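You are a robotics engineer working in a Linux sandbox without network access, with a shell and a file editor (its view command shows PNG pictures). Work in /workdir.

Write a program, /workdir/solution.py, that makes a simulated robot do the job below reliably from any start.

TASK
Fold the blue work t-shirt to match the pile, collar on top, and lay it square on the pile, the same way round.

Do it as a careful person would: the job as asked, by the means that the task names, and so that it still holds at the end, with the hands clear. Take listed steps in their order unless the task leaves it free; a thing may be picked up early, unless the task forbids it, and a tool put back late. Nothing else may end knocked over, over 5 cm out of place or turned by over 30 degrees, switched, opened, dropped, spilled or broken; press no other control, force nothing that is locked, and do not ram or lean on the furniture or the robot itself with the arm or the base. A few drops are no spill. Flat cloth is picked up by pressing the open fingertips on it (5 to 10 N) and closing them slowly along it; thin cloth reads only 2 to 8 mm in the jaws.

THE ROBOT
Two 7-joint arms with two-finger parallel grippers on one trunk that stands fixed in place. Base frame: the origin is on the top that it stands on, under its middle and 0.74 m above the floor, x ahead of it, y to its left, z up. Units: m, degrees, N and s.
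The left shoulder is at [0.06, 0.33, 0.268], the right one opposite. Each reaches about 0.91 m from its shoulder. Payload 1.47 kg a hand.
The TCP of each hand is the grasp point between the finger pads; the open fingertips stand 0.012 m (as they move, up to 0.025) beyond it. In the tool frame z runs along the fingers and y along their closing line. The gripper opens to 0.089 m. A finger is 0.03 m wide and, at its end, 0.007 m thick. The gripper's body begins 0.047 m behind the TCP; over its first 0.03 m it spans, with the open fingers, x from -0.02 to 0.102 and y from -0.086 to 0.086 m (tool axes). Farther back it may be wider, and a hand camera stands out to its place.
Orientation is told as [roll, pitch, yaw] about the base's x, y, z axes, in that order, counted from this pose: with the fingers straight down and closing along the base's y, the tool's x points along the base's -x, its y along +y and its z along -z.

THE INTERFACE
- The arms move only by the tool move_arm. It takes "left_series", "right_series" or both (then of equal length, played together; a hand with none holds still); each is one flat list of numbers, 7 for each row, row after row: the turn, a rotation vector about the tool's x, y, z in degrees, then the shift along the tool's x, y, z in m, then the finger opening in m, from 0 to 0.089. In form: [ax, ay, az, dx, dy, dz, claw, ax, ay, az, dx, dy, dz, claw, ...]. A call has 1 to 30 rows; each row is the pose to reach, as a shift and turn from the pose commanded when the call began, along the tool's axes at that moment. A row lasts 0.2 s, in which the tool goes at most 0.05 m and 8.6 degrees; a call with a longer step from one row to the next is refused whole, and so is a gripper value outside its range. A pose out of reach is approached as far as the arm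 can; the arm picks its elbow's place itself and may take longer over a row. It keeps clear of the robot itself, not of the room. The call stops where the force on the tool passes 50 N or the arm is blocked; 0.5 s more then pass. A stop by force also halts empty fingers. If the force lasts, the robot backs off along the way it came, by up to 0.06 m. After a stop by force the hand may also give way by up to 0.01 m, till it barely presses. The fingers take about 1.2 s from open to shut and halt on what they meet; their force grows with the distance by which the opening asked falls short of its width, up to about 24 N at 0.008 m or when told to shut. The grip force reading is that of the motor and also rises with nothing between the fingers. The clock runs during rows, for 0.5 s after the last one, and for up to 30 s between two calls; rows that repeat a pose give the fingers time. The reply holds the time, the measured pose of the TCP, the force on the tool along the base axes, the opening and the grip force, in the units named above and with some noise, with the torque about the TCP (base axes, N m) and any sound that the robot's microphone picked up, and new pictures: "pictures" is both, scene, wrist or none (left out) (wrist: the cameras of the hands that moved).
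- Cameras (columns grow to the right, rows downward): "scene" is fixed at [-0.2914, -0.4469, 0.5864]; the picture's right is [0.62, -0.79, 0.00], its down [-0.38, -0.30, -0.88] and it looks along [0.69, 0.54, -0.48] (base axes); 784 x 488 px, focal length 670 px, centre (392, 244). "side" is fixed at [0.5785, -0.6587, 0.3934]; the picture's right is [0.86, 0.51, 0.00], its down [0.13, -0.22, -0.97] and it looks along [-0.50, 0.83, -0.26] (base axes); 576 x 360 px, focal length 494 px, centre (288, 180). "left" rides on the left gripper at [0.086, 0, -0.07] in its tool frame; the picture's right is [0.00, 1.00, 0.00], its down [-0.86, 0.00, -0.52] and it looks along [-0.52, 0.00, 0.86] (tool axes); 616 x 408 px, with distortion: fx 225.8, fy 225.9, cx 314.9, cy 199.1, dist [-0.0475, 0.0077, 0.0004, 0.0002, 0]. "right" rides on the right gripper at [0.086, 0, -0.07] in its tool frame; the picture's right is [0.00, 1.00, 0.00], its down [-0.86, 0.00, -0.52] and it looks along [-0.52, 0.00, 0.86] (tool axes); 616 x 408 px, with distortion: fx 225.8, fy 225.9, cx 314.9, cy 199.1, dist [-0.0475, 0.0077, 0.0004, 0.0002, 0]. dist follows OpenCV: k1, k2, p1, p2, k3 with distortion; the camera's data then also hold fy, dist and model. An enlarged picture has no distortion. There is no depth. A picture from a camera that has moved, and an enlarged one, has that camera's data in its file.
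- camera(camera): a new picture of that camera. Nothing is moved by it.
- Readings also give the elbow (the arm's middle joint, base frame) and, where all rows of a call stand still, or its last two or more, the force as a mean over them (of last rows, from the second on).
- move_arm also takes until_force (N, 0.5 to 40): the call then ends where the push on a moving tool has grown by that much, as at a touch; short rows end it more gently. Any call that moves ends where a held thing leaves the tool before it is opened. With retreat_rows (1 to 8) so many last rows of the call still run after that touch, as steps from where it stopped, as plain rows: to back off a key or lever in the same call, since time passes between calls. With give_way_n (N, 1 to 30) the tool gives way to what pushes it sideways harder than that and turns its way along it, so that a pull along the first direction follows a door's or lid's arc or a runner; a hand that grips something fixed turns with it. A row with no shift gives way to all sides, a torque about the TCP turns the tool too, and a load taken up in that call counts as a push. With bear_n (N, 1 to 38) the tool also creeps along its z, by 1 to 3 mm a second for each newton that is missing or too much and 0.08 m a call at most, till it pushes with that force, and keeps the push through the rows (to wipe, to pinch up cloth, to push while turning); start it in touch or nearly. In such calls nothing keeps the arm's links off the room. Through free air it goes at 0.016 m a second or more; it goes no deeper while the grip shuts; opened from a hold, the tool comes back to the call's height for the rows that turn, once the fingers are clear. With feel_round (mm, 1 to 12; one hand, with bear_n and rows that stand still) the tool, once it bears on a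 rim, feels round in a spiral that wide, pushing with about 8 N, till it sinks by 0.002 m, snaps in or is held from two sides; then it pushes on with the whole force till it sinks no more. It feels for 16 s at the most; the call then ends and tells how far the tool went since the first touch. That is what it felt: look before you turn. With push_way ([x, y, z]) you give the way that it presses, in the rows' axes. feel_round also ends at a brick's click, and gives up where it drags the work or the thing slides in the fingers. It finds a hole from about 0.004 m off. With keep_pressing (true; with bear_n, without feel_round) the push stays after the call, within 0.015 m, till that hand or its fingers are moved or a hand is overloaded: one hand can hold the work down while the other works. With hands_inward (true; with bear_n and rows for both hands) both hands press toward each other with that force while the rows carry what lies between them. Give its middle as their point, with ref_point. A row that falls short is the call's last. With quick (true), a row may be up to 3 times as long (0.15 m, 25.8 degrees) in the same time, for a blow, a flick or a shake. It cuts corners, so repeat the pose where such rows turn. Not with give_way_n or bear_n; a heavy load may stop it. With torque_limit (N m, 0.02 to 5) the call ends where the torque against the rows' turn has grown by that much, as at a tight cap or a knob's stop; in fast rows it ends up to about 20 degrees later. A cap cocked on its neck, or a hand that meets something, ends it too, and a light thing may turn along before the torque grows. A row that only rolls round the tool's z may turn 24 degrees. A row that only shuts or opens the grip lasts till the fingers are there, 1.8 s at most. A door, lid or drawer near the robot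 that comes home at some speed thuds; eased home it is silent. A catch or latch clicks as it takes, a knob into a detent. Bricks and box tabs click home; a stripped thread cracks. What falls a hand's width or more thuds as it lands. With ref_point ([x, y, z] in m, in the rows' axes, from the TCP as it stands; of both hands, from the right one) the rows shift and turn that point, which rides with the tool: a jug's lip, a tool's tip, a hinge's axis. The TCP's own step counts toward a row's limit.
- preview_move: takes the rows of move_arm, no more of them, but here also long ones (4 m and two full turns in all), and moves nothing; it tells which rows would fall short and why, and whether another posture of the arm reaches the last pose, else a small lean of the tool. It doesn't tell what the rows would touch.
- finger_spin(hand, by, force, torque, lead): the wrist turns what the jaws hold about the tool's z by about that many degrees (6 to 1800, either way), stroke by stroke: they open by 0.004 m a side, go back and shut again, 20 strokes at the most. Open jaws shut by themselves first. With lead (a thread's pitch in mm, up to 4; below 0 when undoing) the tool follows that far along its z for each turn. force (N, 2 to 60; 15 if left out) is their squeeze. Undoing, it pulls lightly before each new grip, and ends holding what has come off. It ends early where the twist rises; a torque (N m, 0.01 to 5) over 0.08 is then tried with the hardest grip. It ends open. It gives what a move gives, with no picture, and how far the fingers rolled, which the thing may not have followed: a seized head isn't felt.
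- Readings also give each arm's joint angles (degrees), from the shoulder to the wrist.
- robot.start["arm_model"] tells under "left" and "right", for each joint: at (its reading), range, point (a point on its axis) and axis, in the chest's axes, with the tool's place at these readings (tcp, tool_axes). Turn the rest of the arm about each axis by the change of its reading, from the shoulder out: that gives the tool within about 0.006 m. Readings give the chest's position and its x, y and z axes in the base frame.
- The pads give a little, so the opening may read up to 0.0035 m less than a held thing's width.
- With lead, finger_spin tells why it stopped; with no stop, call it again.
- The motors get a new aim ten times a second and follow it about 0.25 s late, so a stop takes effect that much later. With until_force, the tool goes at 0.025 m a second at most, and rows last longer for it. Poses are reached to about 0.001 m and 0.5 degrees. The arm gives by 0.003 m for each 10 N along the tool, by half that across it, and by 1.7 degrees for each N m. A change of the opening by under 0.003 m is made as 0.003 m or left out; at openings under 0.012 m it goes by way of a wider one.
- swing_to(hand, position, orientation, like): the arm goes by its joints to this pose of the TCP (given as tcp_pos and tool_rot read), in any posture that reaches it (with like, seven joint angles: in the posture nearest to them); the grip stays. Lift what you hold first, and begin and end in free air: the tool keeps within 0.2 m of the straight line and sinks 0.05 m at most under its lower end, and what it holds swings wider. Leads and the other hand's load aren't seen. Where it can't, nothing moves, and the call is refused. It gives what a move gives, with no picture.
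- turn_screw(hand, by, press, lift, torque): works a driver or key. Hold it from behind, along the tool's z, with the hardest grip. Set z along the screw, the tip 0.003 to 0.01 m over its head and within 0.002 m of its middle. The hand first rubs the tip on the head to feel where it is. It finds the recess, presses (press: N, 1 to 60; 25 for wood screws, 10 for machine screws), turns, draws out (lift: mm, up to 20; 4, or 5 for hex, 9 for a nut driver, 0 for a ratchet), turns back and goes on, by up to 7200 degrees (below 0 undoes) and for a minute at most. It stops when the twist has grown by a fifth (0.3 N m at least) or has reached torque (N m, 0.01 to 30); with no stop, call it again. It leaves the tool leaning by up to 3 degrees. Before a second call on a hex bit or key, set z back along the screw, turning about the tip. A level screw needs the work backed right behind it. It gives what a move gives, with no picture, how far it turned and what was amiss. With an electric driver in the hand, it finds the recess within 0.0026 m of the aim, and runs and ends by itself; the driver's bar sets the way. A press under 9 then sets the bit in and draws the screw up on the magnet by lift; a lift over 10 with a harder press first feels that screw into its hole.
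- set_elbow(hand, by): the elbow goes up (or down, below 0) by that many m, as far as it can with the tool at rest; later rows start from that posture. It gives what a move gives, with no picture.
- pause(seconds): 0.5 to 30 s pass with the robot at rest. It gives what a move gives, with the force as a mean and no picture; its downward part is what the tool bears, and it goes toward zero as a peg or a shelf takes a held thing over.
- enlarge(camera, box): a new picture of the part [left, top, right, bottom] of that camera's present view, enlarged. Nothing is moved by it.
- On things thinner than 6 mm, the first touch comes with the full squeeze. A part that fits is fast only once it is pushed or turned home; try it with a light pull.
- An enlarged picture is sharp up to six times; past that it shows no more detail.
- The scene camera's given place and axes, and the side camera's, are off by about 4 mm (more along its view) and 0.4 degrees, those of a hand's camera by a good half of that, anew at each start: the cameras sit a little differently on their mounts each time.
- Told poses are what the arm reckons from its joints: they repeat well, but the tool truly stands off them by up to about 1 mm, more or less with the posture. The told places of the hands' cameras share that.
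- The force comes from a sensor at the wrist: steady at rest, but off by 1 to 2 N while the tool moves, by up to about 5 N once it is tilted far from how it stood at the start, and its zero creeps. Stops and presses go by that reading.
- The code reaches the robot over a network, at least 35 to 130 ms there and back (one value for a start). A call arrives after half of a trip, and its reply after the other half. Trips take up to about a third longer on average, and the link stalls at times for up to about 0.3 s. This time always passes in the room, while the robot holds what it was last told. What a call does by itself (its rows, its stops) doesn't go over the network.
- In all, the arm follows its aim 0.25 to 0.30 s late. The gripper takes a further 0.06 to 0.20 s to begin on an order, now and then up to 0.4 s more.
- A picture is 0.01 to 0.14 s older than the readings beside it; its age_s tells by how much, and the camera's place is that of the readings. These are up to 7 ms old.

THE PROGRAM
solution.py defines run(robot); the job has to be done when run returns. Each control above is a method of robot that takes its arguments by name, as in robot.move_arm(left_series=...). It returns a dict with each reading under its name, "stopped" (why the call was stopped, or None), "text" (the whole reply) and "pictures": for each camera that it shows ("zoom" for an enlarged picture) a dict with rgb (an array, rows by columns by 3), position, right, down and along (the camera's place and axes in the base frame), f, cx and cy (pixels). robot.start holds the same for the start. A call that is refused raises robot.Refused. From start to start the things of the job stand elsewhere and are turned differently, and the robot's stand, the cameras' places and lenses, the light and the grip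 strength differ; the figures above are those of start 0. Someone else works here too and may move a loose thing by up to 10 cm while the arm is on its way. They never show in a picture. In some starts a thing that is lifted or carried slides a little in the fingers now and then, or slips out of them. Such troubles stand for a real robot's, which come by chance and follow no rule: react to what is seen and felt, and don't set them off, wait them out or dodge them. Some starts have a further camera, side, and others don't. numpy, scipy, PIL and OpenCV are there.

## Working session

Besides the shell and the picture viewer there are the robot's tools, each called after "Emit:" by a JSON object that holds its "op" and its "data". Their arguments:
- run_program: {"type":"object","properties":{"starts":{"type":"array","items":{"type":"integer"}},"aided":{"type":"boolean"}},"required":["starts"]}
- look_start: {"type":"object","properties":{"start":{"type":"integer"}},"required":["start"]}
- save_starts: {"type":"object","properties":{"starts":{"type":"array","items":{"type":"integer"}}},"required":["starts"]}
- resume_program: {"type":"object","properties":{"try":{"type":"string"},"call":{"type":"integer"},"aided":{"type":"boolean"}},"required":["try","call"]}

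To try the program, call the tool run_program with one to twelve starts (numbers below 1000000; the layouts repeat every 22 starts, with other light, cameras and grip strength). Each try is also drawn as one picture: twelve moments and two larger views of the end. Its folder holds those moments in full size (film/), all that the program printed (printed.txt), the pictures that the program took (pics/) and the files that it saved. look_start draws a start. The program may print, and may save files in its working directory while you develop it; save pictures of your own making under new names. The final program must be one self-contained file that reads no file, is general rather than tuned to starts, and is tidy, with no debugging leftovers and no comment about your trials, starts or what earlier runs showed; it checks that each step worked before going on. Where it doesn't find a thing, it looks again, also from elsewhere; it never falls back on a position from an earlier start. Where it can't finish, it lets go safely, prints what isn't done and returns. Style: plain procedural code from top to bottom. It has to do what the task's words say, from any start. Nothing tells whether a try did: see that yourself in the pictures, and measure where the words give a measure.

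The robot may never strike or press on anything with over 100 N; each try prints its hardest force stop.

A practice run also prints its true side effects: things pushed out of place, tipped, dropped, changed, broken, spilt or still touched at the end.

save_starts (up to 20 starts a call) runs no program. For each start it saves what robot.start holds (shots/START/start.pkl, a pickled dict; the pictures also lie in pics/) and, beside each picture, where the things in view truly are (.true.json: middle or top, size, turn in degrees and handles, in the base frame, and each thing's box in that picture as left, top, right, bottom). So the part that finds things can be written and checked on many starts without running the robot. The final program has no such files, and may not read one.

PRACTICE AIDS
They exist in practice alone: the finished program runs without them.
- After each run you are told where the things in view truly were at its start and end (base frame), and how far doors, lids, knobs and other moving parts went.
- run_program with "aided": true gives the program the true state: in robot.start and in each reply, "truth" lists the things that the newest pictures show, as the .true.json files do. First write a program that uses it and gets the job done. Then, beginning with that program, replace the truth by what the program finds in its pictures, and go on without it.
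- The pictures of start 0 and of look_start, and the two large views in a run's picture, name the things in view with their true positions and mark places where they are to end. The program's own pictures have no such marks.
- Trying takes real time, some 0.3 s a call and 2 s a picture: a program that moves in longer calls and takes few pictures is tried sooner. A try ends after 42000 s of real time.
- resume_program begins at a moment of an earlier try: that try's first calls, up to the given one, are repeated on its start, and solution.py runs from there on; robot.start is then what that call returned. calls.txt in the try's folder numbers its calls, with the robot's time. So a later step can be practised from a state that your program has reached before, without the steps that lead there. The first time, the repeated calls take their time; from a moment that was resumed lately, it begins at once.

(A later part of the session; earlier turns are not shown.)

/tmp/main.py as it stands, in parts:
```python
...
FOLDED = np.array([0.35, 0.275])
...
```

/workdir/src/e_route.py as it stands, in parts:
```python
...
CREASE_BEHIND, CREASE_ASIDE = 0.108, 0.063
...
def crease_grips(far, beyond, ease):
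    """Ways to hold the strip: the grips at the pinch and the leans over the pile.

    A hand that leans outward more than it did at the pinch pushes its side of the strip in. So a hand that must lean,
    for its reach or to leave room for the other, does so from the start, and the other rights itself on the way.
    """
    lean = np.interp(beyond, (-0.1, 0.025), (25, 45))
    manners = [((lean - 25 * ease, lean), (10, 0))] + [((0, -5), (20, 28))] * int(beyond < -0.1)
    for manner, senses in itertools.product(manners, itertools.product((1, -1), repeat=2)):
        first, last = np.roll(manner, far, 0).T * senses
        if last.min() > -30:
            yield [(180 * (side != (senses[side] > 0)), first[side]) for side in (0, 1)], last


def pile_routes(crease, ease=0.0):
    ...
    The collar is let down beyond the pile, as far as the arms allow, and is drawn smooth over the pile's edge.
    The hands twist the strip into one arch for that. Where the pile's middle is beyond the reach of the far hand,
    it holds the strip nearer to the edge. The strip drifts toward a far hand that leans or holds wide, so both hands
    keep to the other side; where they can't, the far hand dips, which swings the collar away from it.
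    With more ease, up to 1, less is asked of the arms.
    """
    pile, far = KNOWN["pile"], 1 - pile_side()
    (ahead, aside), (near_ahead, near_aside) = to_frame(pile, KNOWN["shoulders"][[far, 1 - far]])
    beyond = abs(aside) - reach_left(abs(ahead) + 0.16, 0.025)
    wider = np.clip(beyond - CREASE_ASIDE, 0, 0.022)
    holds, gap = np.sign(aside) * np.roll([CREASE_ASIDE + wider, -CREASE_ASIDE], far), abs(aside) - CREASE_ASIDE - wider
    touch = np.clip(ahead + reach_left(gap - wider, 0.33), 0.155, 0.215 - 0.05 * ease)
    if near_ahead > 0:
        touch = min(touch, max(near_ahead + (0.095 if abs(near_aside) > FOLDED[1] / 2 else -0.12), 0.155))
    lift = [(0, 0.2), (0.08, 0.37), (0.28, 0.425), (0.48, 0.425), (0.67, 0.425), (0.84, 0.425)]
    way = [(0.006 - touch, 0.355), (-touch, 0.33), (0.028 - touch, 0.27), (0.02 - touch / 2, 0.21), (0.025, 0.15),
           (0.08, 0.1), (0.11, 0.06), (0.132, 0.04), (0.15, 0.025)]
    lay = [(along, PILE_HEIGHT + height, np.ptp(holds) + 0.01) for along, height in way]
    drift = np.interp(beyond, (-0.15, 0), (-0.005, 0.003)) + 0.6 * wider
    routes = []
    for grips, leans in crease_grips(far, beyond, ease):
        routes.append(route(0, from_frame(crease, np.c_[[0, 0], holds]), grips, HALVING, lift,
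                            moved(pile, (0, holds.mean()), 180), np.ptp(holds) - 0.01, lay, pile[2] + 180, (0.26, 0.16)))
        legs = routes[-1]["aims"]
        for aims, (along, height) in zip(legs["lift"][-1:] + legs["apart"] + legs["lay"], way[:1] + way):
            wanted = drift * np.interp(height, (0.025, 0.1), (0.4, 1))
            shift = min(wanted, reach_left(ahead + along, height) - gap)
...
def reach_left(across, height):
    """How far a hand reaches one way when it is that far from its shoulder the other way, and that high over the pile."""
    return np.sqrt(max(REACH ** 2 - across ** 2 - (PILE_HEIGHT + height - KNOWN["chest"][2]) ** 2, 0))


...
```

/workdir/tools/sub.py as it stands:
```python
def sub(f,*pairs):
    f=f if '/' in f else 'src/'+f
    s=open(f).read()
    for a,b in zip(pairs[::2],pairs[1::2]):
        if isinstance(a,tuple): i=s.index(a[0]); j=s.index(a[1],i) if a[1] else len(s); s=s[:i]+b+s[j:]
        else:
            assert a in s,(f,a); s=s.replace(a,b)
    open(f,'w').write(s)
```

View /workdir/view/a.jpg

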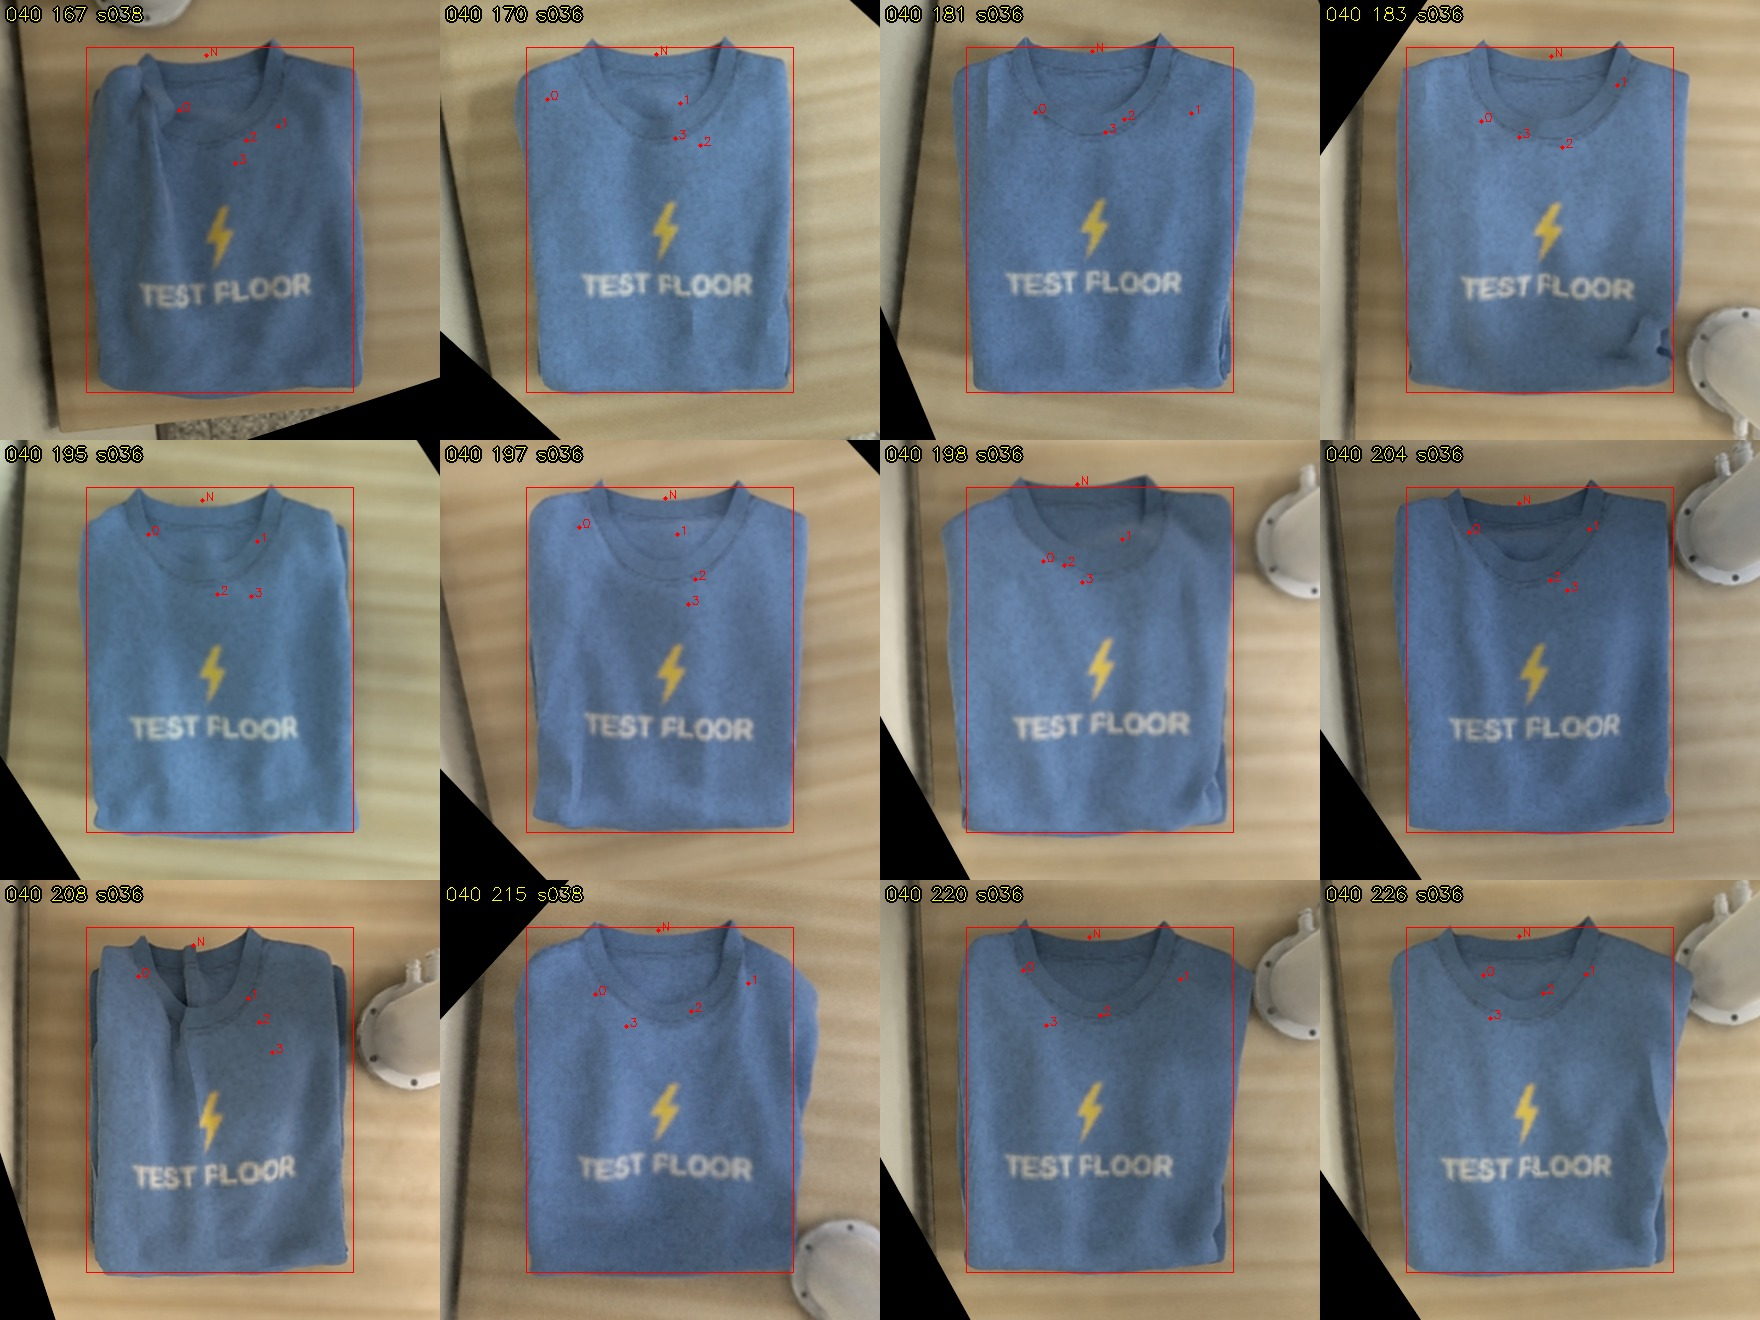

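```bash
cd /workdir && cp -r src src_040 && python3 - <<'E'
import sys; sys.path.insert(0,'tools')
from sub import sub
sub('e_route.py','''    beyond = abs(aside) - reach_left(abs(ahead) + 0.16, 0.025)
    wider = np.clip(beyond - CREASE_ASIDE, 0, 0.022)''','''    beyond = abs(aside) - reach_left(ahead - 0.17, 0.33)
    wider = np.clip((beyond - CREASE_ASIDE) / 3, 0, 0.011)''','reach_left(gap - wider, 0.33)','reach_left(gap - min(5 * wider, 0.036), 0.33)',
'(-0.1, 0.025), (25, 45)','(-0.1, -0.01), (25, 45)','(-0.15, 0), (-0.005, 0.003)','(-0.15, -0.05), (-0.003, 0.002)',
'(0.095 if abs(near_aside) > FOLDED[1] / 2 else -0.12)','(TA10 if abs(near_aside) > FOLDED[1] / 2 else TD)')
E
grep -A8 "def realinfo" tools/plantest.py
(python3 tools/elbows.py 'TA10,TD=.115,-.1' 040/208 039/186 040/167 038/146 038/152 037/140 037/135 038/136 > /tmp/o1 2>&1 &) ; python3 tools/elbows.py 'TA10,TD=.135,-.085' 040/208 040/167 038/146 038/152 037/140 037/135 038/136 > /tmp/o2 2>&1; sleep 40; cat /tmp/o1; echo; cat /tmp/o2
```

```text
def realinfo(run):
    r=real(run); return 'dq %d hard %.1f'%(np.abs(r-run).max(),crowding(r,0))+' '+' '.join(x if isinstance(x,str) else '%.3f'%x for x in room_gap(r))
_route=route; route=lambda *a:dict(_route(*a),frame=a[5])
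def report(name,routes,tries,verbose=False):
    t=time.process_time(); P=ranked(routes,tries); p=P[0]; run=p['run']; aims=np.concatenate(list(p['aims'].values())); F=faults(run,aims,1)**2
    top=sorted([(F[:,j].sum(),NAMES[j],F[:,j].argmax()) for j in range(F.shape[1])])[::-1][:4]
    err=max(np.linalg.norm(held_point(*arm_chain(i,run[:,i])[2:])-aims[:,i,:3],axis=1)[aims[:,i,5]>=100].max() for i in (0,1))
    W=[way_up(p[k][0]) for k in ('hover','away')]
    print(' ',name,'%.0fs'%(time.process_time()-t),[round(p['cost']) for p in P],'price %.0f'%p['price'],p['frame'],'err %.3f'%err,realinfo(run),' '.join('%s@%d:%.0f'%(n,k,v) for v,n,k in top if v>2),
10 040/208 141s [73, 74, 85, 88] clash 0.0 dq 12 plan [ -3  -8   0  52 132 161 156 148 139] real [-16 -20 -14  38 114 121  97  86  77]
       |   9 dl  10  11   5   1  -2  -7 roll -19 -26  -6   0 err 2 |  46 dl   9   0  -7  -7  -4  -1 roll  17  12   0   0 err 5 dq 11 hard 0.0 0.020 0.172 body 0.022 arms 0.013
10 039/186 141s [75, 78, 81, 87] clash 0.0 dq 12 plan [ -3  -8   0  51 132 164 158 152 144] real [-16 -21 -13  37 113 123 101  89  80]
       |   8 dl  12  13   7   3   0  -6 roll -19 -26  -7   0 err 2 |  46 dl   9   0  -8  -8  -6  -2 roll  18  13   0   0 err 5 dq 11 hard 0.0 0.022 0.175 body 0.018 arms 0.013
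13 040/167 37s [13, 19, 21, 26] clash 0.0 dq 2 plan [ 43  37  63 127 159 159 159 160 160] real [ 43  36  62 126 159 159 159 160 160]
       |  20 dl  -6  -5  -4  -5  -4  -3 roll  11   2  -1 -10 err 1 |  -1 dl   1  -4  -4  -2  -2   1 roll   0  -1   0   1 err 0 dq 2 hard 0.0 0.035 0.055 body 0.063 arms 0.017
14 038/146 38s [15, 19, 20, 23] clash 0.0 dq 1 plan [ 41  34  61 127 160 160 161 162 164] real [ 40  33  60 126 160 160 161 162 164]
       |  20 dl  -1  -1   1   3   6  -1 roll  10   2   0 -18 err 2 |  -4 dl   3  -2  -3  -1   0   1 roll   0   0   0   0 err 0 dq 1 hard 0.0 0.036 0.058 body 0.065 arms 0.015
20 038/152 37s [13, 17, 18, 18] clash 0.0 dq 2 plan [ 26  19  47 117 155 155 156 158 159] real [ 25  18  46 116 154 155 156 157 158]
       |  20 dl  -7  -5  -2   3   5 -11 roll   8   2   0  -6 err 0 |  -1 dl   5  -1  -4  -4  -3   4 roll   0   0   0  -1 err 0 dq 2 hard 0.0 0.038 0.058 body 0.065 arms 0.017

10 040/208 142s [107, 117, 120, 138] clash 5.5 dq 26 plan [ 67  79  67  89 134 166 172 171 169] real [ 49  52  46  76 137 169 172 171 169]
       |   7 dl   9  13  11   3  -3 -10 roll -21 -12   0   0 err 2 |  46 dl   6  -2  -8  -6  -3  -1 roll  13   8   1   0 err 7 dq 25 hard 4.6 0.036 0.172 body 0.017 arms 0.011
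13 040/167 38s [15, 21, 26, 27] clash 0.0 dq 2 plan [ 29  23  50 124 159 159 160 160 160] real [ 29  22  49 123 159 159 160 160 160]
       |  20 dl  -6  -5  -4  -5  -4  -3 roll  14   2  -1 -10 err 1 |  -1 dl   1  -4  -4  -2  -2   1 roll   0  -1   0   1 err 0 dq 2 hard 0.0 0.035 0.055 body 0.063 arms 0.017
14 038/146 37s [16, 20, 22, 22] clash 0.0 dq 1 plan [ 30  24  51 125 160 160 161 162 164] real [ 29  23  50 124 159 160 161 161 163]
       |  20 dl  -1  -1   1   3   6   0 roll  12   2   0 -18 err 2 |  -4 dl   3  -1  -3  -1   0   1 roll   0   0   0   0 err 0 dq 2 hard 0.0 0.036 0.058 body 0.065 arms 0.015
20 038/152 36s [14, 20, 21, 23] clash 0.0 dq 2 plan [ 18  12  39 115 155 155 156 158 159] real [ 17  11  38 114 154 155 156 157 158]
       |  20 dl  -7  -5  -2   3   5 -11 roll  10   3   0  -6 err 0 |  -1 dl   5  -1  -4  -4  -3   4 roll   0   0   0  -1 err 0 dq 2 hard 0.0 0.038 0.058 body 0.065 arms 0.017
8 037/140 38s [15, 19, 19, 20] clash 0.0 dq 4 plan [ -8 -15  12  91 141 141 142 142 143] real [ -9 -15  11  90 141 141 141 142 142]
       |  20 dl  -6  -5  -4  -1   1  -2 roll   9   2   0  -2 err 0 |  -3 dl   8   1  -3  -3  -2  -1 roll   0   0   0   0 err 0 dq 3 hard 0.0 0.035 0.053 body 0.056 arms 0.016
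3 037/135 37s [13, 17, 18, 20] clash 0.0 dq 2 plan [ 27  20  48 122 158 159 159 159 160] real [ 26  19  47 121 158 158 159 159 159]
       |  20 dl  -7  -7  -5  -1   2   2 roll  10   3   0  -6 err 0 |  -4 dl   6   0  -2  -1  -1   0 roll   0   0   0   0 err 0 dq 2 hard 0.0 0.036 0.057 body 0.064 arms 0.015
4 038/136 38s [15, 21, 22, 23] clash 0.0 dq 2 plan [ 32  26  53 126 160 161 161 161 162] real [ 32  25  52 126 160 160 161 161 162]
       |  20 dl  -7  -7  -6  -5  -3  -2 roll  12   2  -1 -16 err 1 |  -1 dl   2  -2  -3  -1  -1   0 roll   0   0   0   0 err 0 dq 2 hard 0.0 0.037 0.060 body 0.063 arms 0.017
```

```bash
cd /workdir && ls && grep -n "TA10\|TD" src/*.py && cat src/e_route.py
```

```text
dev
pics
runs
shots
solution.py
src
src_038
src_040
start0
tools
view
src/e_route.py:220:        touch = min(touch, max(near_ahead + (TA10 if abs(near_aside) > FOLDED[1] / 2 else TD), 0.155))
# ---------------------------------------------------------------- routes for two hands with the shirt

HOVER = 0.13

# The side folds run this far from the shirt's middle. The strip is narrower than the pile, as it spreads on the way there.
FOLD_ASIDE = 0.129
# A side fold is held this far from the shoulder's edge and from the hem, with about this span between the hands.
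SHOULDER_INSET, HEM_INSET, SPAN = 0.024, 0.055, 0.57
# The strip is held this far behind its lettering, and this far to either side of its middle.
# Held wider, its sides swing out; held closer, its collar buckles.
CREASE_BEHIND, CREASE_ASIDE = 0.108, 0.063

# The ways that lay the hem open, as (ahead, height, widest spread), by where the shirt is held.
FROM_SLEEVES = [(-0.035, 0.56, 0.65), (0.085, 0.43, 0.63), (0.185, 0.32, 0.61), (0.21, 0.21, 0.56), (0.175, 0.08, 0.5)]
FROM_SHOULDERS = [(-0.045, 0.62, 0.56), (0.0, 0.5, 0.56), (0.19, 0.3, 0.53), (0.24, 0.2, 0.52), (0.24, 0.08, 0.5)]


def free_room(places, overhang):
    """How far places lie from the pile, the robot's feet and a line that far beyond the table's edges."""
    room = np.minimum(overhang - outside(KNOWN["table"], TABLE, places), outside(KNOWN["pile"], FOLDED - 0.03, places) - 0.01)
    for x, y, _, radius in STAND_BALLS[STAND_BALLS[:, 2] < 0.15]:
        room = np.minimum(room, np.linalg.norm(places - (x, y), axis=-1) - radius + 0.01)
    return room


def places_for(outline, stations, ahead, count, overhang=0.0):
    """Good frames, pointing roughly to the bearing ahead, for laying cloth down; each with a cost.

    The outline of the cloth is given for the frame's left half, the stations of the hands as pairs.
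    """
    spots, step, half = GRID[::3, ::3], 3 * CELL, 80
    room = np.float32(free_room(spots, overhang))
    inside = room > 0
    found = []
    for off in range(-60, 61, 5):
        corners = np.int32(np.round(from_frame((0, 0, ahead + off), mirrored(outline)) / step + half))
        shape = cv2.fillConvexPoly(np.zeros((2 * half + 1,) * 2, np.uint8), cv2.convexHull(corners), 1).T
        gaps = cv2.erode(room, shape)[inside]
        frames = np.c_[spots[inside], np.full(len(gaps), ahead + off)]
        hands = left_first(from_frame(frames[:, None, None], np.reshape(stations, (-1, 2, 2))))
        reach, to_other = (np.linalg.norm(hands - KNOWN["shoulders"][::order], axis=-1) for order in (1, -1))
        strain = ((0.21 / np.minimum(reach, to_other)) ** 4 + (reach / 0.62) ** 8
                  + (np.maximum(0.05 - outside(KNOWN["pile"], FOLDED, hands), 0) / 0.02) ** 2
                  + (np.maximum(0.09 - looked_up(KNOWN["space"], hands), 0) / 0.03) ** 2)
        costs = (np.maximum(0.04 - gaps, 0) / 0.017) ** 3 + strain.sum((1, 2)) + (off / 35) ** 2
        found.append((costs.min(), off, frames[costs.argmin()]))
    chosen = []
    for cost, _, frame in sorted(found):
        if all(abs(frame[2] - other[2]) >= 20 and cost < least + 8 for least, other in chosen):
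            chosen.append((cost, frame))
    return chosen[:count]


def hands_at(frame, ahead, spread):
    """Places for the two hands, side by side across a frame."""
    return left_first(from_frame(frame, mirrored([(ahead, spread / 2)])))


def left_first(points):
    return np.take_along_axis(points, np.argsort(-points[..., 1:], -2), -2)


def tip_rise(lean):
    """How far the middle of a leaning fingertip stands above its lower edge."""
    return 0.017 * np.sin(np.radians(np.abs(lean)))


def stop(points, height, grips, firmness):
    """Aims for both hands. A grip is a facing, counted from the line from the right hand to the left, and a lean."""
    line = bearing(points[0] - points[1])
    return np.array([aim((*point, height + tip_rise(lean)), line + turn, firmness, lean)
                     for point, (turn, lean) in zip(points, grips)])


def upright_grips(*facings):
    return itertools.product([(facing, 0) for facing in facings], repeat=2)


def part_way(first, last, share):
    """Two hands' places on the way between two pairs of places; they turn so that the arms don't cross."""
    lines = np.array([first[0] - first[1], last[0] - last[1]])
    shares = np.array([1 - share, share])
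    line = heading(90 + shares @ wrapped(bearing(lines) - 90)) * (shares @ np.linalg.norm(lines, axis=1))
    return shares @ [first.mean(0), last.mean(0)] + np.outer([0.5, -0.5], line)


def route(price, points, grips, pinching, lift, frame, slack, lay, hem, berths=(0.22, 0.22)):
    """The aims for the legs of one handling: down to two points, up through (share of the way, height)
    to a slack spread, apart, along a frame through (ahead, height, widest spread), and away.

    The hem then lies toward the given bearing. On the way up each shoulder is given a berth by its
    own hand and by the other.
    """
    laid = [(hands_at(frame, ahead, spread), height) for ahead, height, spread in [(*lay[0][:2], slack), *lay]]
    lifted = [(part_way(points, laid[0][0], share), height) for share, height in lift]
    for (pair, height), side in itertools.product(lifted, (0, 1)):
        ways = np.linspace(pair[side], pair[1 - side], 9) - KNOWN["shoulders"][side]
        lacks = np.linspace(*berths, 9) / np.linalg.norm(ways, axis=1) - 1
        pair += ways[lacks.argmax()] * max(lacks.max(), 0) * min(height / 0.3, 1)
    legs = {"hover": [stop(points, HOVER, grips, LEAVING)],
            "down": [stop(points, height, grips, pinching) for height in (0.06, 0.008)],
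            "lift": [stop(*each, grips, CARRYING) for each in lifted] + [stop(*laid[0], grips, LAYING)],
            "apart": [stop(*laid[1], grips, LAYING)],
            "lay": [stop(*each, grips, LAYING) for each in laid[2:]],
            "away": [stop(laid[-1][0], laid[-1][1] + 0.1, grips, LEAVING)]}
    return {"price": price, "hem": wrapped(hem), "aims": legs}


def solved(route, guess, rounds):
    """A route made into a plan, with a cost and with postures for each leg, improved from a guess at them."""
    cost, run = solve(np.concatenate(list(route["aims"].values())), guess, rounds)
    legs = np.split(run, np.cumsum([len(aims) for aims in route["aims"].values()]))
    taken = as_followed(run)
    clash, drift = crowding(taken, 0), np.abs(taken[::4] - run).max()
    cost += route["price"] + crowding(taken, 1) / 3 + 5 * clash + max(drift - 5, 0) / 2
    return dict(route, **dict(zip(route["aims"], legs)), run=run, cost=cost, clash=clash)


def ranked(routes, tries, keep=4):
    """The best plans for some routes, each of which has a price; the best first.

    Each further try takes the best plan for one of the better routes and begins it with one arm held differently.
    While the best plan is poor, up to four times as many tries are made.
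    """
    def distinct(plans):
        kept = []
        for plan in sorted(plans, key=lambda plan: plan["cost"]):
            if all(np.abs(plan["run"] - other["run"]).max() > 30 for other in kept):
                kept.append(plan)
        return kept

    plans = distinct(solved(each, first_guess(np.concatenate(list(each["aims"].values()))), 8) for each in routes)
    for number in range(1, 4 * tries + 1):
        leaders = [plan for rank, plan in enumerate(plans) if all(plan["aims"] is not other["aims"] for other in plans[:rank])]
        plan = leaders[(RANDOM.geometric(0.3) - 1) % len(leaders)]
        aims, side = np.concatenate(list(plan["aims"].values())), RANDOM.integers(2)
        posture = plan["run"][0].copy()
        posture[side] = first_guess(aims[:1])[0, side] + RANDOM.normal(0, [25, 10, 40, 5, 30, 15, 30])
        plans = distinct(plans + [solved(plan, tracked(aims, posture), 8)])
        if number % tries == 0:
            plans = distinct(plans + [solved(plan, plan["run"], 40) for plan in plans[:keep]])
            if plans[0]["cost"] < plans[0]["price"] + 50:
                break
    return plans[:keep]


def sleeve_routes(ends, ahead, lay):
    """Routes for laying the hem open along that way, with the collar roughly toward the bearing ahead."""
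    _, height, spread = lay[0]
    lift = [(0.12, 0.13), (0.35, 0.27), (0.6, 0.4), (0.85, height - 0.06)]
    outline = [(-0.075, 0.24), (0.14, 0.29), (0.2, 0.26), (0.305, 0.1)]
    stations = mirrored([(-0.04, 0.3), (0, 0.215), (0.17, 0.3), (0.21, 0.25)])
    slack = min(np.linalg.norm(ends[0] - ends[1]), spread - 0.1)
    return [route(price, left_first(ends), grips, PLUCKING, lift, frame, slack, lay, frame[2] + 180)
            for price, frame in places_for(outline, stations, ahead, 2)
            for grips in upright_grips(0, -90, 180)]


def hem_routes(corners, ahead):
    """Routes for laying the shirt flat, with a pleat to shorten it and the hem roughly toward the bearing ahead."""
    lift = [(0.05, 0.14), (0.2, 0.30), (0.45, 0.46), (0.72, 0.61)]
    lay = [(-0.01, 0.695, 0.44)] + [(ahead, height, 0.423) for ahead, height in [
        (0.1, 0.555), (0.195, 0.44), (0.24, 0.39), (0.088, 0.235), (0.215, 0.13), (0.298, 0.048), (0.321, 0.014)]]
    outline = [(-0.01, 0.07), (0.075, 0.2), (0.14, 0.28), (0.23, 0.3), (0.375, 0.24)]
    stations = mirrored([(0.02, 0.215), (0.1, 0.215), (0.32, 0.215)])
    slack = min(np.linalg.norm(corners[0] - corners[1]), 0.39)
    return [route(price, left_first(corners), grips, PLUCKING, lift, frame, slack, lay, frame[2])
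            for price, frame in places_for(outline, stations, ahead, 3, 0.01)
            for grips in upright_grips(ahead + 135, ahead + 45)]


def strip_routes(fold_lines, doubts):
    """Routes for the side folds from the ends (shoulder, hem) of the left and the right fold line.

    Each line comes with a doubt whether its shoulder lies flat.
    """
    lift = [(0.05, 0.13), (0.25, 0.27), (0.5, 0.38), (0.75, 0.46)]
    lay = [(ahead, height, SPAN + 0.02) for ahead, height in [(0.09, 0.507), (-0.032, 0.372), (-0.118, 0.312), (-0.139, 0.253),
                                                              (-0.012, 0.141), (0.048, 0.076), (0.106, 0.018)]]
    outline = [(-SPAN / 2 - 0.035, 0.13), (SPAN / 2 + 0.015, 0.13), (SPAN / 2 + 0.045, 0.07)]
    stations = [((SPAN / 2, aside), (-SPAN / 2, aside)) for aside in (-FOLD_ASIDE, 0, FOLD_ASIDE)] + [mirrored([(-0.03, 0.13)])]
    strips = sorted((price + onward_cost(moved(strip, (-0.04, 0))), tuple(strip))
                    for collar in (90, -90) for price, strip in places_for(outline, stations, collar, 3, 0.03))
    return [dict(route(price + 60 * doubt ** 3, line if strip[2] > 0 else line[::-1], grips, PINCHING, lift,
                       moved(strip, (0, 0), turn), SPAN - 0.04, lay, strip[2] + 180), doubt=doubt)
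            for price, strip in strips[:3] for turn, line, doubt in zip((90, -90), fold_lines, doubts)
            for grips in upright_grips(0, 180)]


def crease_grips(far, beyond, ease):
    """Ways to hold the strip: the grips at the pinch and the leans over the pile.

    A hand that leans outward more than it did at the pinch pushes its side of the strip in. So a hand that must lean,
    for its reach or to leave room for the other, does so from the start, and the other rights itself on the way.
    """
    lean = np.interp(beyond, (-0.1, -0.01), (25, 45))
    manners = [((lean - 25 * ease, lean), (10, 0))] + [((0, -5), (20, 28))] * int(beyond < -0.1)
    for manner, senses in itertools.product(manners, itertools.product((1, -1), repeat=2)):
        first, last = np.roll(manner, far, 0).T * senses
        if last.min() > -30:
            yield [(180 * (side != (senses[side] > 0)), first[side]) for side in (0, 1)], last


def pile_routes(crease, ease=0.0):
    """Routes onto the pile from the frame in the middle of the strip's crease.

    The collar is let down beyond the pile, as far as the arms allow, and is drawn smooth over the pile's edge.
    The hands twist the strip into one arch for that. Where the pile's middle is beyond the reach of the far hand,
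    it holds the strip nearer to the edge. The strip drifts toward a far hand that leans or holds wide, so both hands
    keep to the other side; where they can't, the far hand dips, which swings the collar away from it.
    With more ease, up to 1, less is asked of the arms.
    """
    pile, far = KNOWN["pile"], 1 - pile_side()
    (ahead, aside), (near_ahead, near_aside) = to_frame(pile, KNOWN["shoulders"][[far, 1 - far]])
    beyond = abs(aside) - reach_left(ahead - 0.17, 0.33)
    wider = np.clip((beyond - CREASE_ASIDE) / 3, 0, 0.011)
    holds, gap = np.sign(aside) * np.roll([CREASE_ASIDE + wider, -CREASE_ASIDE], far), abs(aside) - CREASE_ASIDE - wider
    touch = np.clip(ahead + reach_left(gap - min(5 * wider, 0.036), 0.33), 0.155, 0.215 - 0.05 * ease)
    if near_ahead > 0:
        touch = min(touch, max(near_ahead + (TA10 if abs(near_aside) > FOLDED[1] / 2 else TD), 0.155))
    lift = [(0, 0.2), (0.08, 0.37), (0.28, 0.425), (0.48, 0.425), (0.67, 0.425), (0.84, 0.425)]
    way = [(0.006 - touch, 0.355), (-touch, 0.33), (0.028 - touch, 0.27), (0.02 - touch / 2, 0.21), (0.025, 0.15),
           (0.08, 0.1), (0.11, 0.06), (0.132, 0.04), (0.15, 0.025)]
    lay = [(along, PILE_HEIGHT + height, np.ptp(holds) + 0.01) for along, height in way]
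    drift = np.interp(beyond, (-0.15, -0.05), (-0.003, 0.002)) + 0.6 * wider
    routes = []
    for grips, leans in crease_grips(far, beyond, ease):
        routes.append(route(0, from_frame(crease, np.c_[[0, 0], holds]), grips, HALVING, lift,
                            moved(pile, (0, holds.mean()), 180), np.ptp(holds) - 0.01, lay, pile[2] + 180, (0.26, 0.16)))
        legs = routes[-1]["aims"]
        for aims, (along, height) in zip(legs["lift"][-1:] + legs["apart"] + legs["lay"], way[:1] + way):
            wanted = drift * np.interp(height, (0.025, 0.1), (0.4, 1))
            shift = min(wanted, reach_left(ahead + along, height) - gap)
            dip = max(drift + gap - reach_left(ahead - touch, 0.33), 0) / 3 * np.interp(height, (0.04, 0.27), (0, 1))
            aims[:, :2] -= shift * heading(pile[2] + 90 * np.sign(aside))
            aims[:, 2] += tip_rise(leans) - tip_rise(aims[:, 4]) - dip * np.sign(holds * aside)
            aims[:, 3] += 22 * (1 - ease) * np.sign(holds) * np.interp(height, (0.1, 0.27), (0, 1))
            aims[:, 4], aims[:, 5:] = leans, ARCHING
    return routes


def reach_left(across, height):
    """How far a hand reaches one way when it is that far from its shoulder the other way, and that high over the pile."""
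    return np.sqrt(max(REACH ** 2 - across ** 2 - (PILE_HEIGHT + height - KNOWN["chest"][2]) ** 2, 0))


def pile_side():
    """The arm that stands nearer to the pile."""
    return np.linalg.norm(KNOWN["shoulders"] - KNOWN["pile"][:2], axis=1).argmin()


def onward_cost(crease):
    """How hard it would be to bring a strip with that crease over the pile."""
    routes = [dict(each, aims={leg: each["aims"][leg] for leg in ("hover", "down", "lift")}) for each in pile_routes(crease)]
    return ranked(routes, 8, 2)[0]["cost"]
```

```bash
cd /workdir && cat src/f_steps.py
```

```text
# ---------------------------------------------------------------- looking round

# The lean and the outward turn of the resting hands for one look after another.
LOOKS = ((5, 0), (30, 0), (20, 45))


def overview(look):
    withdraw()
    swing(posture_for(rest_aims(*look)))
    return hand_pictures()


def look_for_shirt(height):
    """Pictures from above the table and the cells that the shirt covers. A step tried anew takes a further look."""
    pictures = []
    for look in LOOKS:
        pictures += overview(look)
        cloth = find_shirt(pictures, height)
        if cloth is not None and (look != LOOKS[0] or not KNOWN["retries"]):
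            return pictures, cloth
    raise Setback("the shirt is not to be seen on the table", survey)


def view_of_pile():
    """A picture from straight above the pile."""
    side, aims = pile_side(), rest_aims()
    way = KNOWN["pile"][:2] - KNOWN["shoulders"][side]
    reach = max(np.linalg.norm(way) - 0.06, 0.315)
    aims[side] = aim((*KNOWN["shoulders"][side] + reach * heading(bearing(way)), 0.49), bearing(way), EXACT, min(90 * reach - 22, 18))
    set_out(posture_for(aims))
    return hand_pictures([side])


def measure_pile():
    """Take the pile's place and turn anew, from the print on its top shirt."""
    pictures = view_of_pile()
    KNOWN["space"] = np.maximum(KNOWN["space"], find_space(pictures))
    inner = depth_in(ndimage.binary_fill_holes(blue_map(pictures, GRID, PILE_HEIGHT) > BLUE)) > 0.03
    for _ in range(3):
        lettering = find_print(pictures, inner & (outside(KNOWN["pile"], FOLDED, GRID) < -0.015), PILE_HEIGHT)
        if lettering is None:
            raise Setback("the pile is not where it was")
        KNOWN["pile"] = moved(lettering, (LETTERING_BEHIND, 0))


# ---------------------------------------------------------------- the parts of a handling

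def approach(plans, cloth):
    """Hover over the cloth for the best plan that the robot finds in reach; gives that plan."""
    for plan in plans:
        if plan["clash"] < 3:
            set_out(plan["run"][0])
            if shortfall(plan["run"][1:]) < 0.003:
                break
    else:
        raise Setback("the arms do not reach")
    for side, picture in enumerate(hand_pictures()):
        near = np.linalg.norm(GRID - plan["aims"]["down"][-1][side, :2], axis=-1) < 0.08
        near &= outside(KNOWN["pile"], FOLDED, GRID) > 0.025
        tint = blueness(picture, GRID[near], 0.008)
        if np.where(cloth[near], tint < WOOD, tint > BLUE).sum() > 0.25 * np.isfinite(tint).sum():
            raise Setback("the shirt has been moved")
    return plan


def take(plan, opening, least):
    """Pinch the cloth and lift it; the jaws must read that width at least, which tells how many layers they have."""
    KNOWN.update(jaws=opening, plan=plan)
    follow(plan["down"], 0.02)
    pinch(opening)
    check_grip(least)
    for postures in plan["lift"][:1], plan["lift"][1:]:
        follow(postures)
        check_grip(0.0015)


def draw_taut(plan):
    """Part the hands till the cloth pulls, and fit the rest of the plan to that spread."""
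    slack, wide = (np.subtract(*plan["aims"][leg][-1][:, :3]) for leg in ("lift", "apart"))
    across, reserve = wide / np.linalg.norm(wide), np.linalg.norm(wide - slack)
    rows = np.zeros((2, 16, 7))
    for side, sign in enumerate((0.5, -0.5)):
        rows[side, :, 3:6] = np.linspace(0, sign * reserve * across @ pose_now(side)[1], 17)[1:]
    call("move_arm", left_series=rows[0].ravel().tolist(), right_series=rows[1].ravel().tolist(), until_force=3)
    check_grip(0.001)
    left, right = (held_point(place + FINGERTIP * axes[:, 2], axes) for place, axes in map(pose_now, (0, 1)))
    spread = (left - right) @ across - reserve / 7
    aims = np.concatenate([plan["aims"][leg] for leg in ("apart", "apart", "lay", "away")])
    excess = np.maximum((aims[:, 0, :3] - aims[:, 1, :3]) @ across - spread, 0)
    aims[:, :, :3] -= excess[:, None, None] * [across / 2, -across / 2]
    guess = np.concatenate([[readings("joint angles")] * 2, plan["lay"], plan["away"]])
    run = solve(aims, guess, 15, np.arange(len(aims))[:, None] > 0)[1]
    plan.update(lay=run[2:-1], away=run[-1:])


def fingers_in(plan, leg):
    """The way each hand's fingers point at each posture of a leg, as seen from above."""
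    return np.stack([arm_chain(side, plan[leg][:, side])[3][:, :2, 2] for side in (0, 1)], 1)


def allow_for_leans(plan):
    """Fit the way over the pile to how the hands will lean there.

    Fingers that point the way they go wind some cloth round their tips, so they must go less far. Fingers that have
    tilted toward the near hand since the pinch, more than the arch needs, swing the collar to that side.
    """
    near, tilts = pile_side(), []
    for leg, count in ("down", 2), ("lay", 4):
        aims = np.array(plan["aims"][leg])
        across = heading(bearing(aims[0, near] - aims[0, 1 - near]))
        tilts.append(np.degrees(np.arcsin(fingers_in(plan, leg)[:count] @ across)).sum(1).mean())
    way = heading(plan["hem"])
    aims[..., :2] -= 0.03 * np.maximum(fingers_in(plan, "lay") @ way, 0)[..., None] * way
    aims[:5, :, :2] -= np.clip(0.0006 * (tilts[1] - tilts[0] - 10), -0.012, 0.012) * across
    plan["aims"]["lay"] = aims


def lay_down(plan, pace=0.04):
    follow(plan["lay"][:3], pace)
    follow(plan["lay"][3:], pace)
    check_grip(0.001)
    set_jaws([0.035])
    KNOWN.update(plan=None, hem=plan["hem"])
    follow(plan["away"])


def stand_back():
    """Take the cloth back to where it was pinched and let go of it."""
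    plan, KNOWN["plan"] = KNOWN["plan"], None
    if plan is None:
        return
    run = np.concatenate([plan["lift"], plan["lay"]])
    if tips_now()[:, 2].min() > 0.04:
        reached = np.linalg.norm(tips_of(run) - tips_now(), axis=-1).sum(1).argmin()
        for posture in *run[:reached][::-1], plan["down"].mean(0):
            follow(posture[None])
    set_jaws([0.035])
    follow(plan["hover"])


# ---------------------------------------------------------------- the steps

def survey():
    """Find the table and the pile."""
    swing(posture_for(rest_aims()))
    pictures = hand_pictures()
    for look in LOOKS[1:]:
        pictures += overview(look)
        table, contrast = find_table(pictures)
        pile, filled = find_pile(pictures)
        if contrast > 0.1 and filled > 0.82:
            break
    else:
        raise Setback("the table or the pile is not to be seen")
    KNOWN.update(table=table, pile=pile)
    KNOWN["space"] = find_space(pictures)
    measure_pile()


def open_hem():
    """Hang the shirt from its sleeves and lay it down with its hem open."""
    _, cloth = look_for_shirt(0.012)
    free = cloth & (free_room(GRID, 0.1) > 0.04)
    if KNOWN["hem"] is None:
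        ends, collar, lay = far_ends(free), KNOWN["pile"][2], FROM_SLEEVES
    else:
        ends, collar, lay = corners_toward(free, KNOWN["hem"] + 180), KNOWN["hem"] + 180, FROM_SHOULDERS
    routes = sleeve_routes(just_inside(free, ends), 0 if abs(wrapped(collar)) < 90 else 180, lay)
    plan = approach(ranked(routes, 30), cloth)
    take(plan, 0.045, 0.0015)
    draw_taut(plan)
    lay_down(plan)


def lay_flat():
    """Hang the shirt from its hem and lay it down flat."""
    _, cloth = look_for_shirt(0.004)
    corners = corners_toward(cloth, KNOWN["hem"])
    if not 0.2 < np.linalg.norm(corners[0] - corners[1]) < SHIRT_WIDTH + 0.04:
        raise Setback("the hem's corners are not to be seen", open_hem)
    hem = wrapped(bearing(corners[0] - corners[1]) - 90)
    points = corners - (0.04 + 0.006 * min(KNOWN["retries"], 2)) * heading(hem + np.array([45, -45]))
    plan = approach(ranked(hem_routes(points, 0 if abs(hem) < 90 else 180), 15), cloth)
    take(plan, 0.05, 0.0025)
    draw_taut(plan)
    lay_down(plan)


def fold_line(pictures, cloth, waist, sign):
    """The ends of the left (1) or the right (-1) side fold, and the doubt whether that shoulder lies flat: not above 1."""
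    neck, misfit = find_shoulder(cloth, waist[2], sign)
    shoulder = edge_along(cloth, from_frame(neck, (-0.1, 0.94 * sign * FOLD_ASIDE)), neck[2]) - SHOULDER_INSET * heading(neck[2])
    hem = edge_along(cloth, from_frame(waist, (0, sign * FOLD_ASIDE)), waist[2] + 180) + HEM_INSET * heading(waist[2])
    return np.array([shoulder, hem]), max(misfit / 0.004, creases(pictures, cloth, shoulder) / 0.016)


def fold_sides():
    """Fold both sides of the shirt under it."""
    pictures, cloth = look_for_shirt(0.004)
    corners = corners_toward(cloth, KNOWN["hem"])
    collar = bearing(corners[0] - corners[1]) + 90
    sides = np.array([edge_along(cloth, corners.mean(0) + HEM_INSET * heading(collar), collar + turn) for turn in (90, -90)])
    if abs(np.linalg.norm(sides[0] - sides[1]) - SHIRT_WIDTH) > 0.06:
        raise Setback("the hem does not lie open", open_hem)
    lines, doubts = zip(*[fold_line(pictures, cloth, (*sides.mean(0), collar), sign) for sign in (1, -1)])
    plans = ranked(strip_routes(lines, doubts), 30)
    if plans[0]["doubt"] > 1 + 0.3 * KNOWN["retries"] or plans[0]["clash"] > 1:
        raise Setback("no shoulder lies flat and in reach", open_hem)
    plan = approach(plans, cloth)
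    take(plan, 0.06, 0.0025)
    draw_taut(plan)
    lay_down(plan)


def lay_on_pile():
    """Halve the shirt and lay it on the pile."""
    if KNOWN["retries"]:
        withdraw()
        survey()
    else:
        measure_pile()
    pictures, cloth = look_for_shirt(0.008)
    lettering = find_print(pictures, depth_in(cloth) > 0.02, 0.012)
    if lettering is None:
        raise Setback("the print is not on top")
    sides = np.array([[edge_along(cloth, from_frame(lettering, (ahead, 0)), lettering[2] + turn) for turn in (90, -90)]
                      for ahead in np.linspace(-0.3, 0.14, 16)])
    widths = np.linalg.norm(sides[:, 0] - sides[:, 1], axis=1)
    even = np.abs(widths - np.median(widths)) < 0.025
    if even.mean() < 0.4 or abs(np.median(widths) - 2 * FOLD_ASIDE) > 0.05:
        raise Setback("the sides are not folded evenly")
    slope, aside = np.polyfit(*to_frame(lettering, sides[even].mean(1)).T, 1)
    crease = moved(lettering, (-CREASE_BEHIND, aside - CREASE_BEHIND * slope), np.degrees(slope) / 2)
    plan = approach((plan for ease in (0, 0.5, 1) for plan in ranked(pile_routes(crease, ease), 60)), cloth)
    take(plan, 0.07, 0.0025)
    allow_for_leans(plan)
    draw_taut(plan)
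    lay_down(plan, 0.02)


def flaw_on_pile():
    """What is amiss with the shirt on the pile, if anything."""
    pile, pictures = KNOWN["pile"], view_of_pile()
    withdraw()
    lettering = find_print(pictures, outside(pile, FOLDED, GRID) < -0.02, PILE_HEIGHT + 0.03)
    if lettering is None:
        return "its print is not on top"
    patches = ndimage.label(ndimage.binary_opening(blue_map(pictures, GRID, PILE_HEIGHT + 0.01) > BLUE, iterations=2))[0]
    stack = GRID[patches == np.median(patches[outside(pile, FOLDED, GRID) < 0])]
    overhang = outside(pile, FOLDED + 0.01, stack).max()
    shift = np.abs(to_frame(pile, from_frame(lettering, (LETTERING_BEHIND, 0)))).max()
    turn = abs(wrapped(lettering[2] - pile[2]))
    if overhang > 0.025 or shift > 0.03 or turn > 10:
        return f"it hangs over by {overhang:.3f} m, and its print is {shift:.3f} m and {turn:.0f} degrees off"
    return None


def check_pile():
    """Check that the folded shirt lies square on the pile."""
    flaw = flaw_on_pile()
    if flaw:
        print(f"Not done: the shirt does not lie square on the pile; {flaw}.")


def begin(robot):
    chest = np.array(robot.start["chest position"])
    arms = [{name: np.array(value, float) for name, value in robot.start["arm_model"][hand].items()} for hand in HANDS]
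    KNOWN.update(robot=robot, reply=robot.start, chest=chest, arms=arms, jaws=WIDE_OPEN, plan=None, hem=None,
                 shoulders=np.array([(chest + arm["point"][0])[:2] for arm in arms]),
                 space=np.ones(GRID.shape[:2]), pile=np.array([9.0, 9.0, 0.0]))
    for side, mirror in enumerate((1, -1)):
        upright = arm_chain(side, np.zeros((1, 7)))[1][0, RIDES_ON]
        arms[side]["balls"] = np.einsum("bji,bj->bi", upright, ARM_BALLS[:, 1:4] * [1, mirror, 1])


def give_up():
    """Put down what the hands hold, stand clear and say so."""
    try:
        stand_back()
        withdraw()
    except (Setback, KNOWN["robot"].Refused):
        set_jaws([0.035])
    print("Not done: the shirt is not folded and on the pile.")


def run(robot):
    begin(robot)
    steps = [survey, open_hem, lay_flat, fold_sides, lay_on_pile, check_pile]
    done, setbacks = 0, []
    while done < len(steps):
        try:
            stand_back()
            KNOWN["retries"] = setbacks.count(done)
            steps[done]()
            done += 1
        except (Setback, robot.Refused) as setback:
            print(f"Setback in {steps[done].__name__}: {setback.args[0]}")
            setbacks.append(done)
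            if setbacks.count(done) == 3 or len(setbacks) == 7:
                return give_up()
            done = min([done] + [steps.index(step) for step in setback.args[1:] if step in steps])
```

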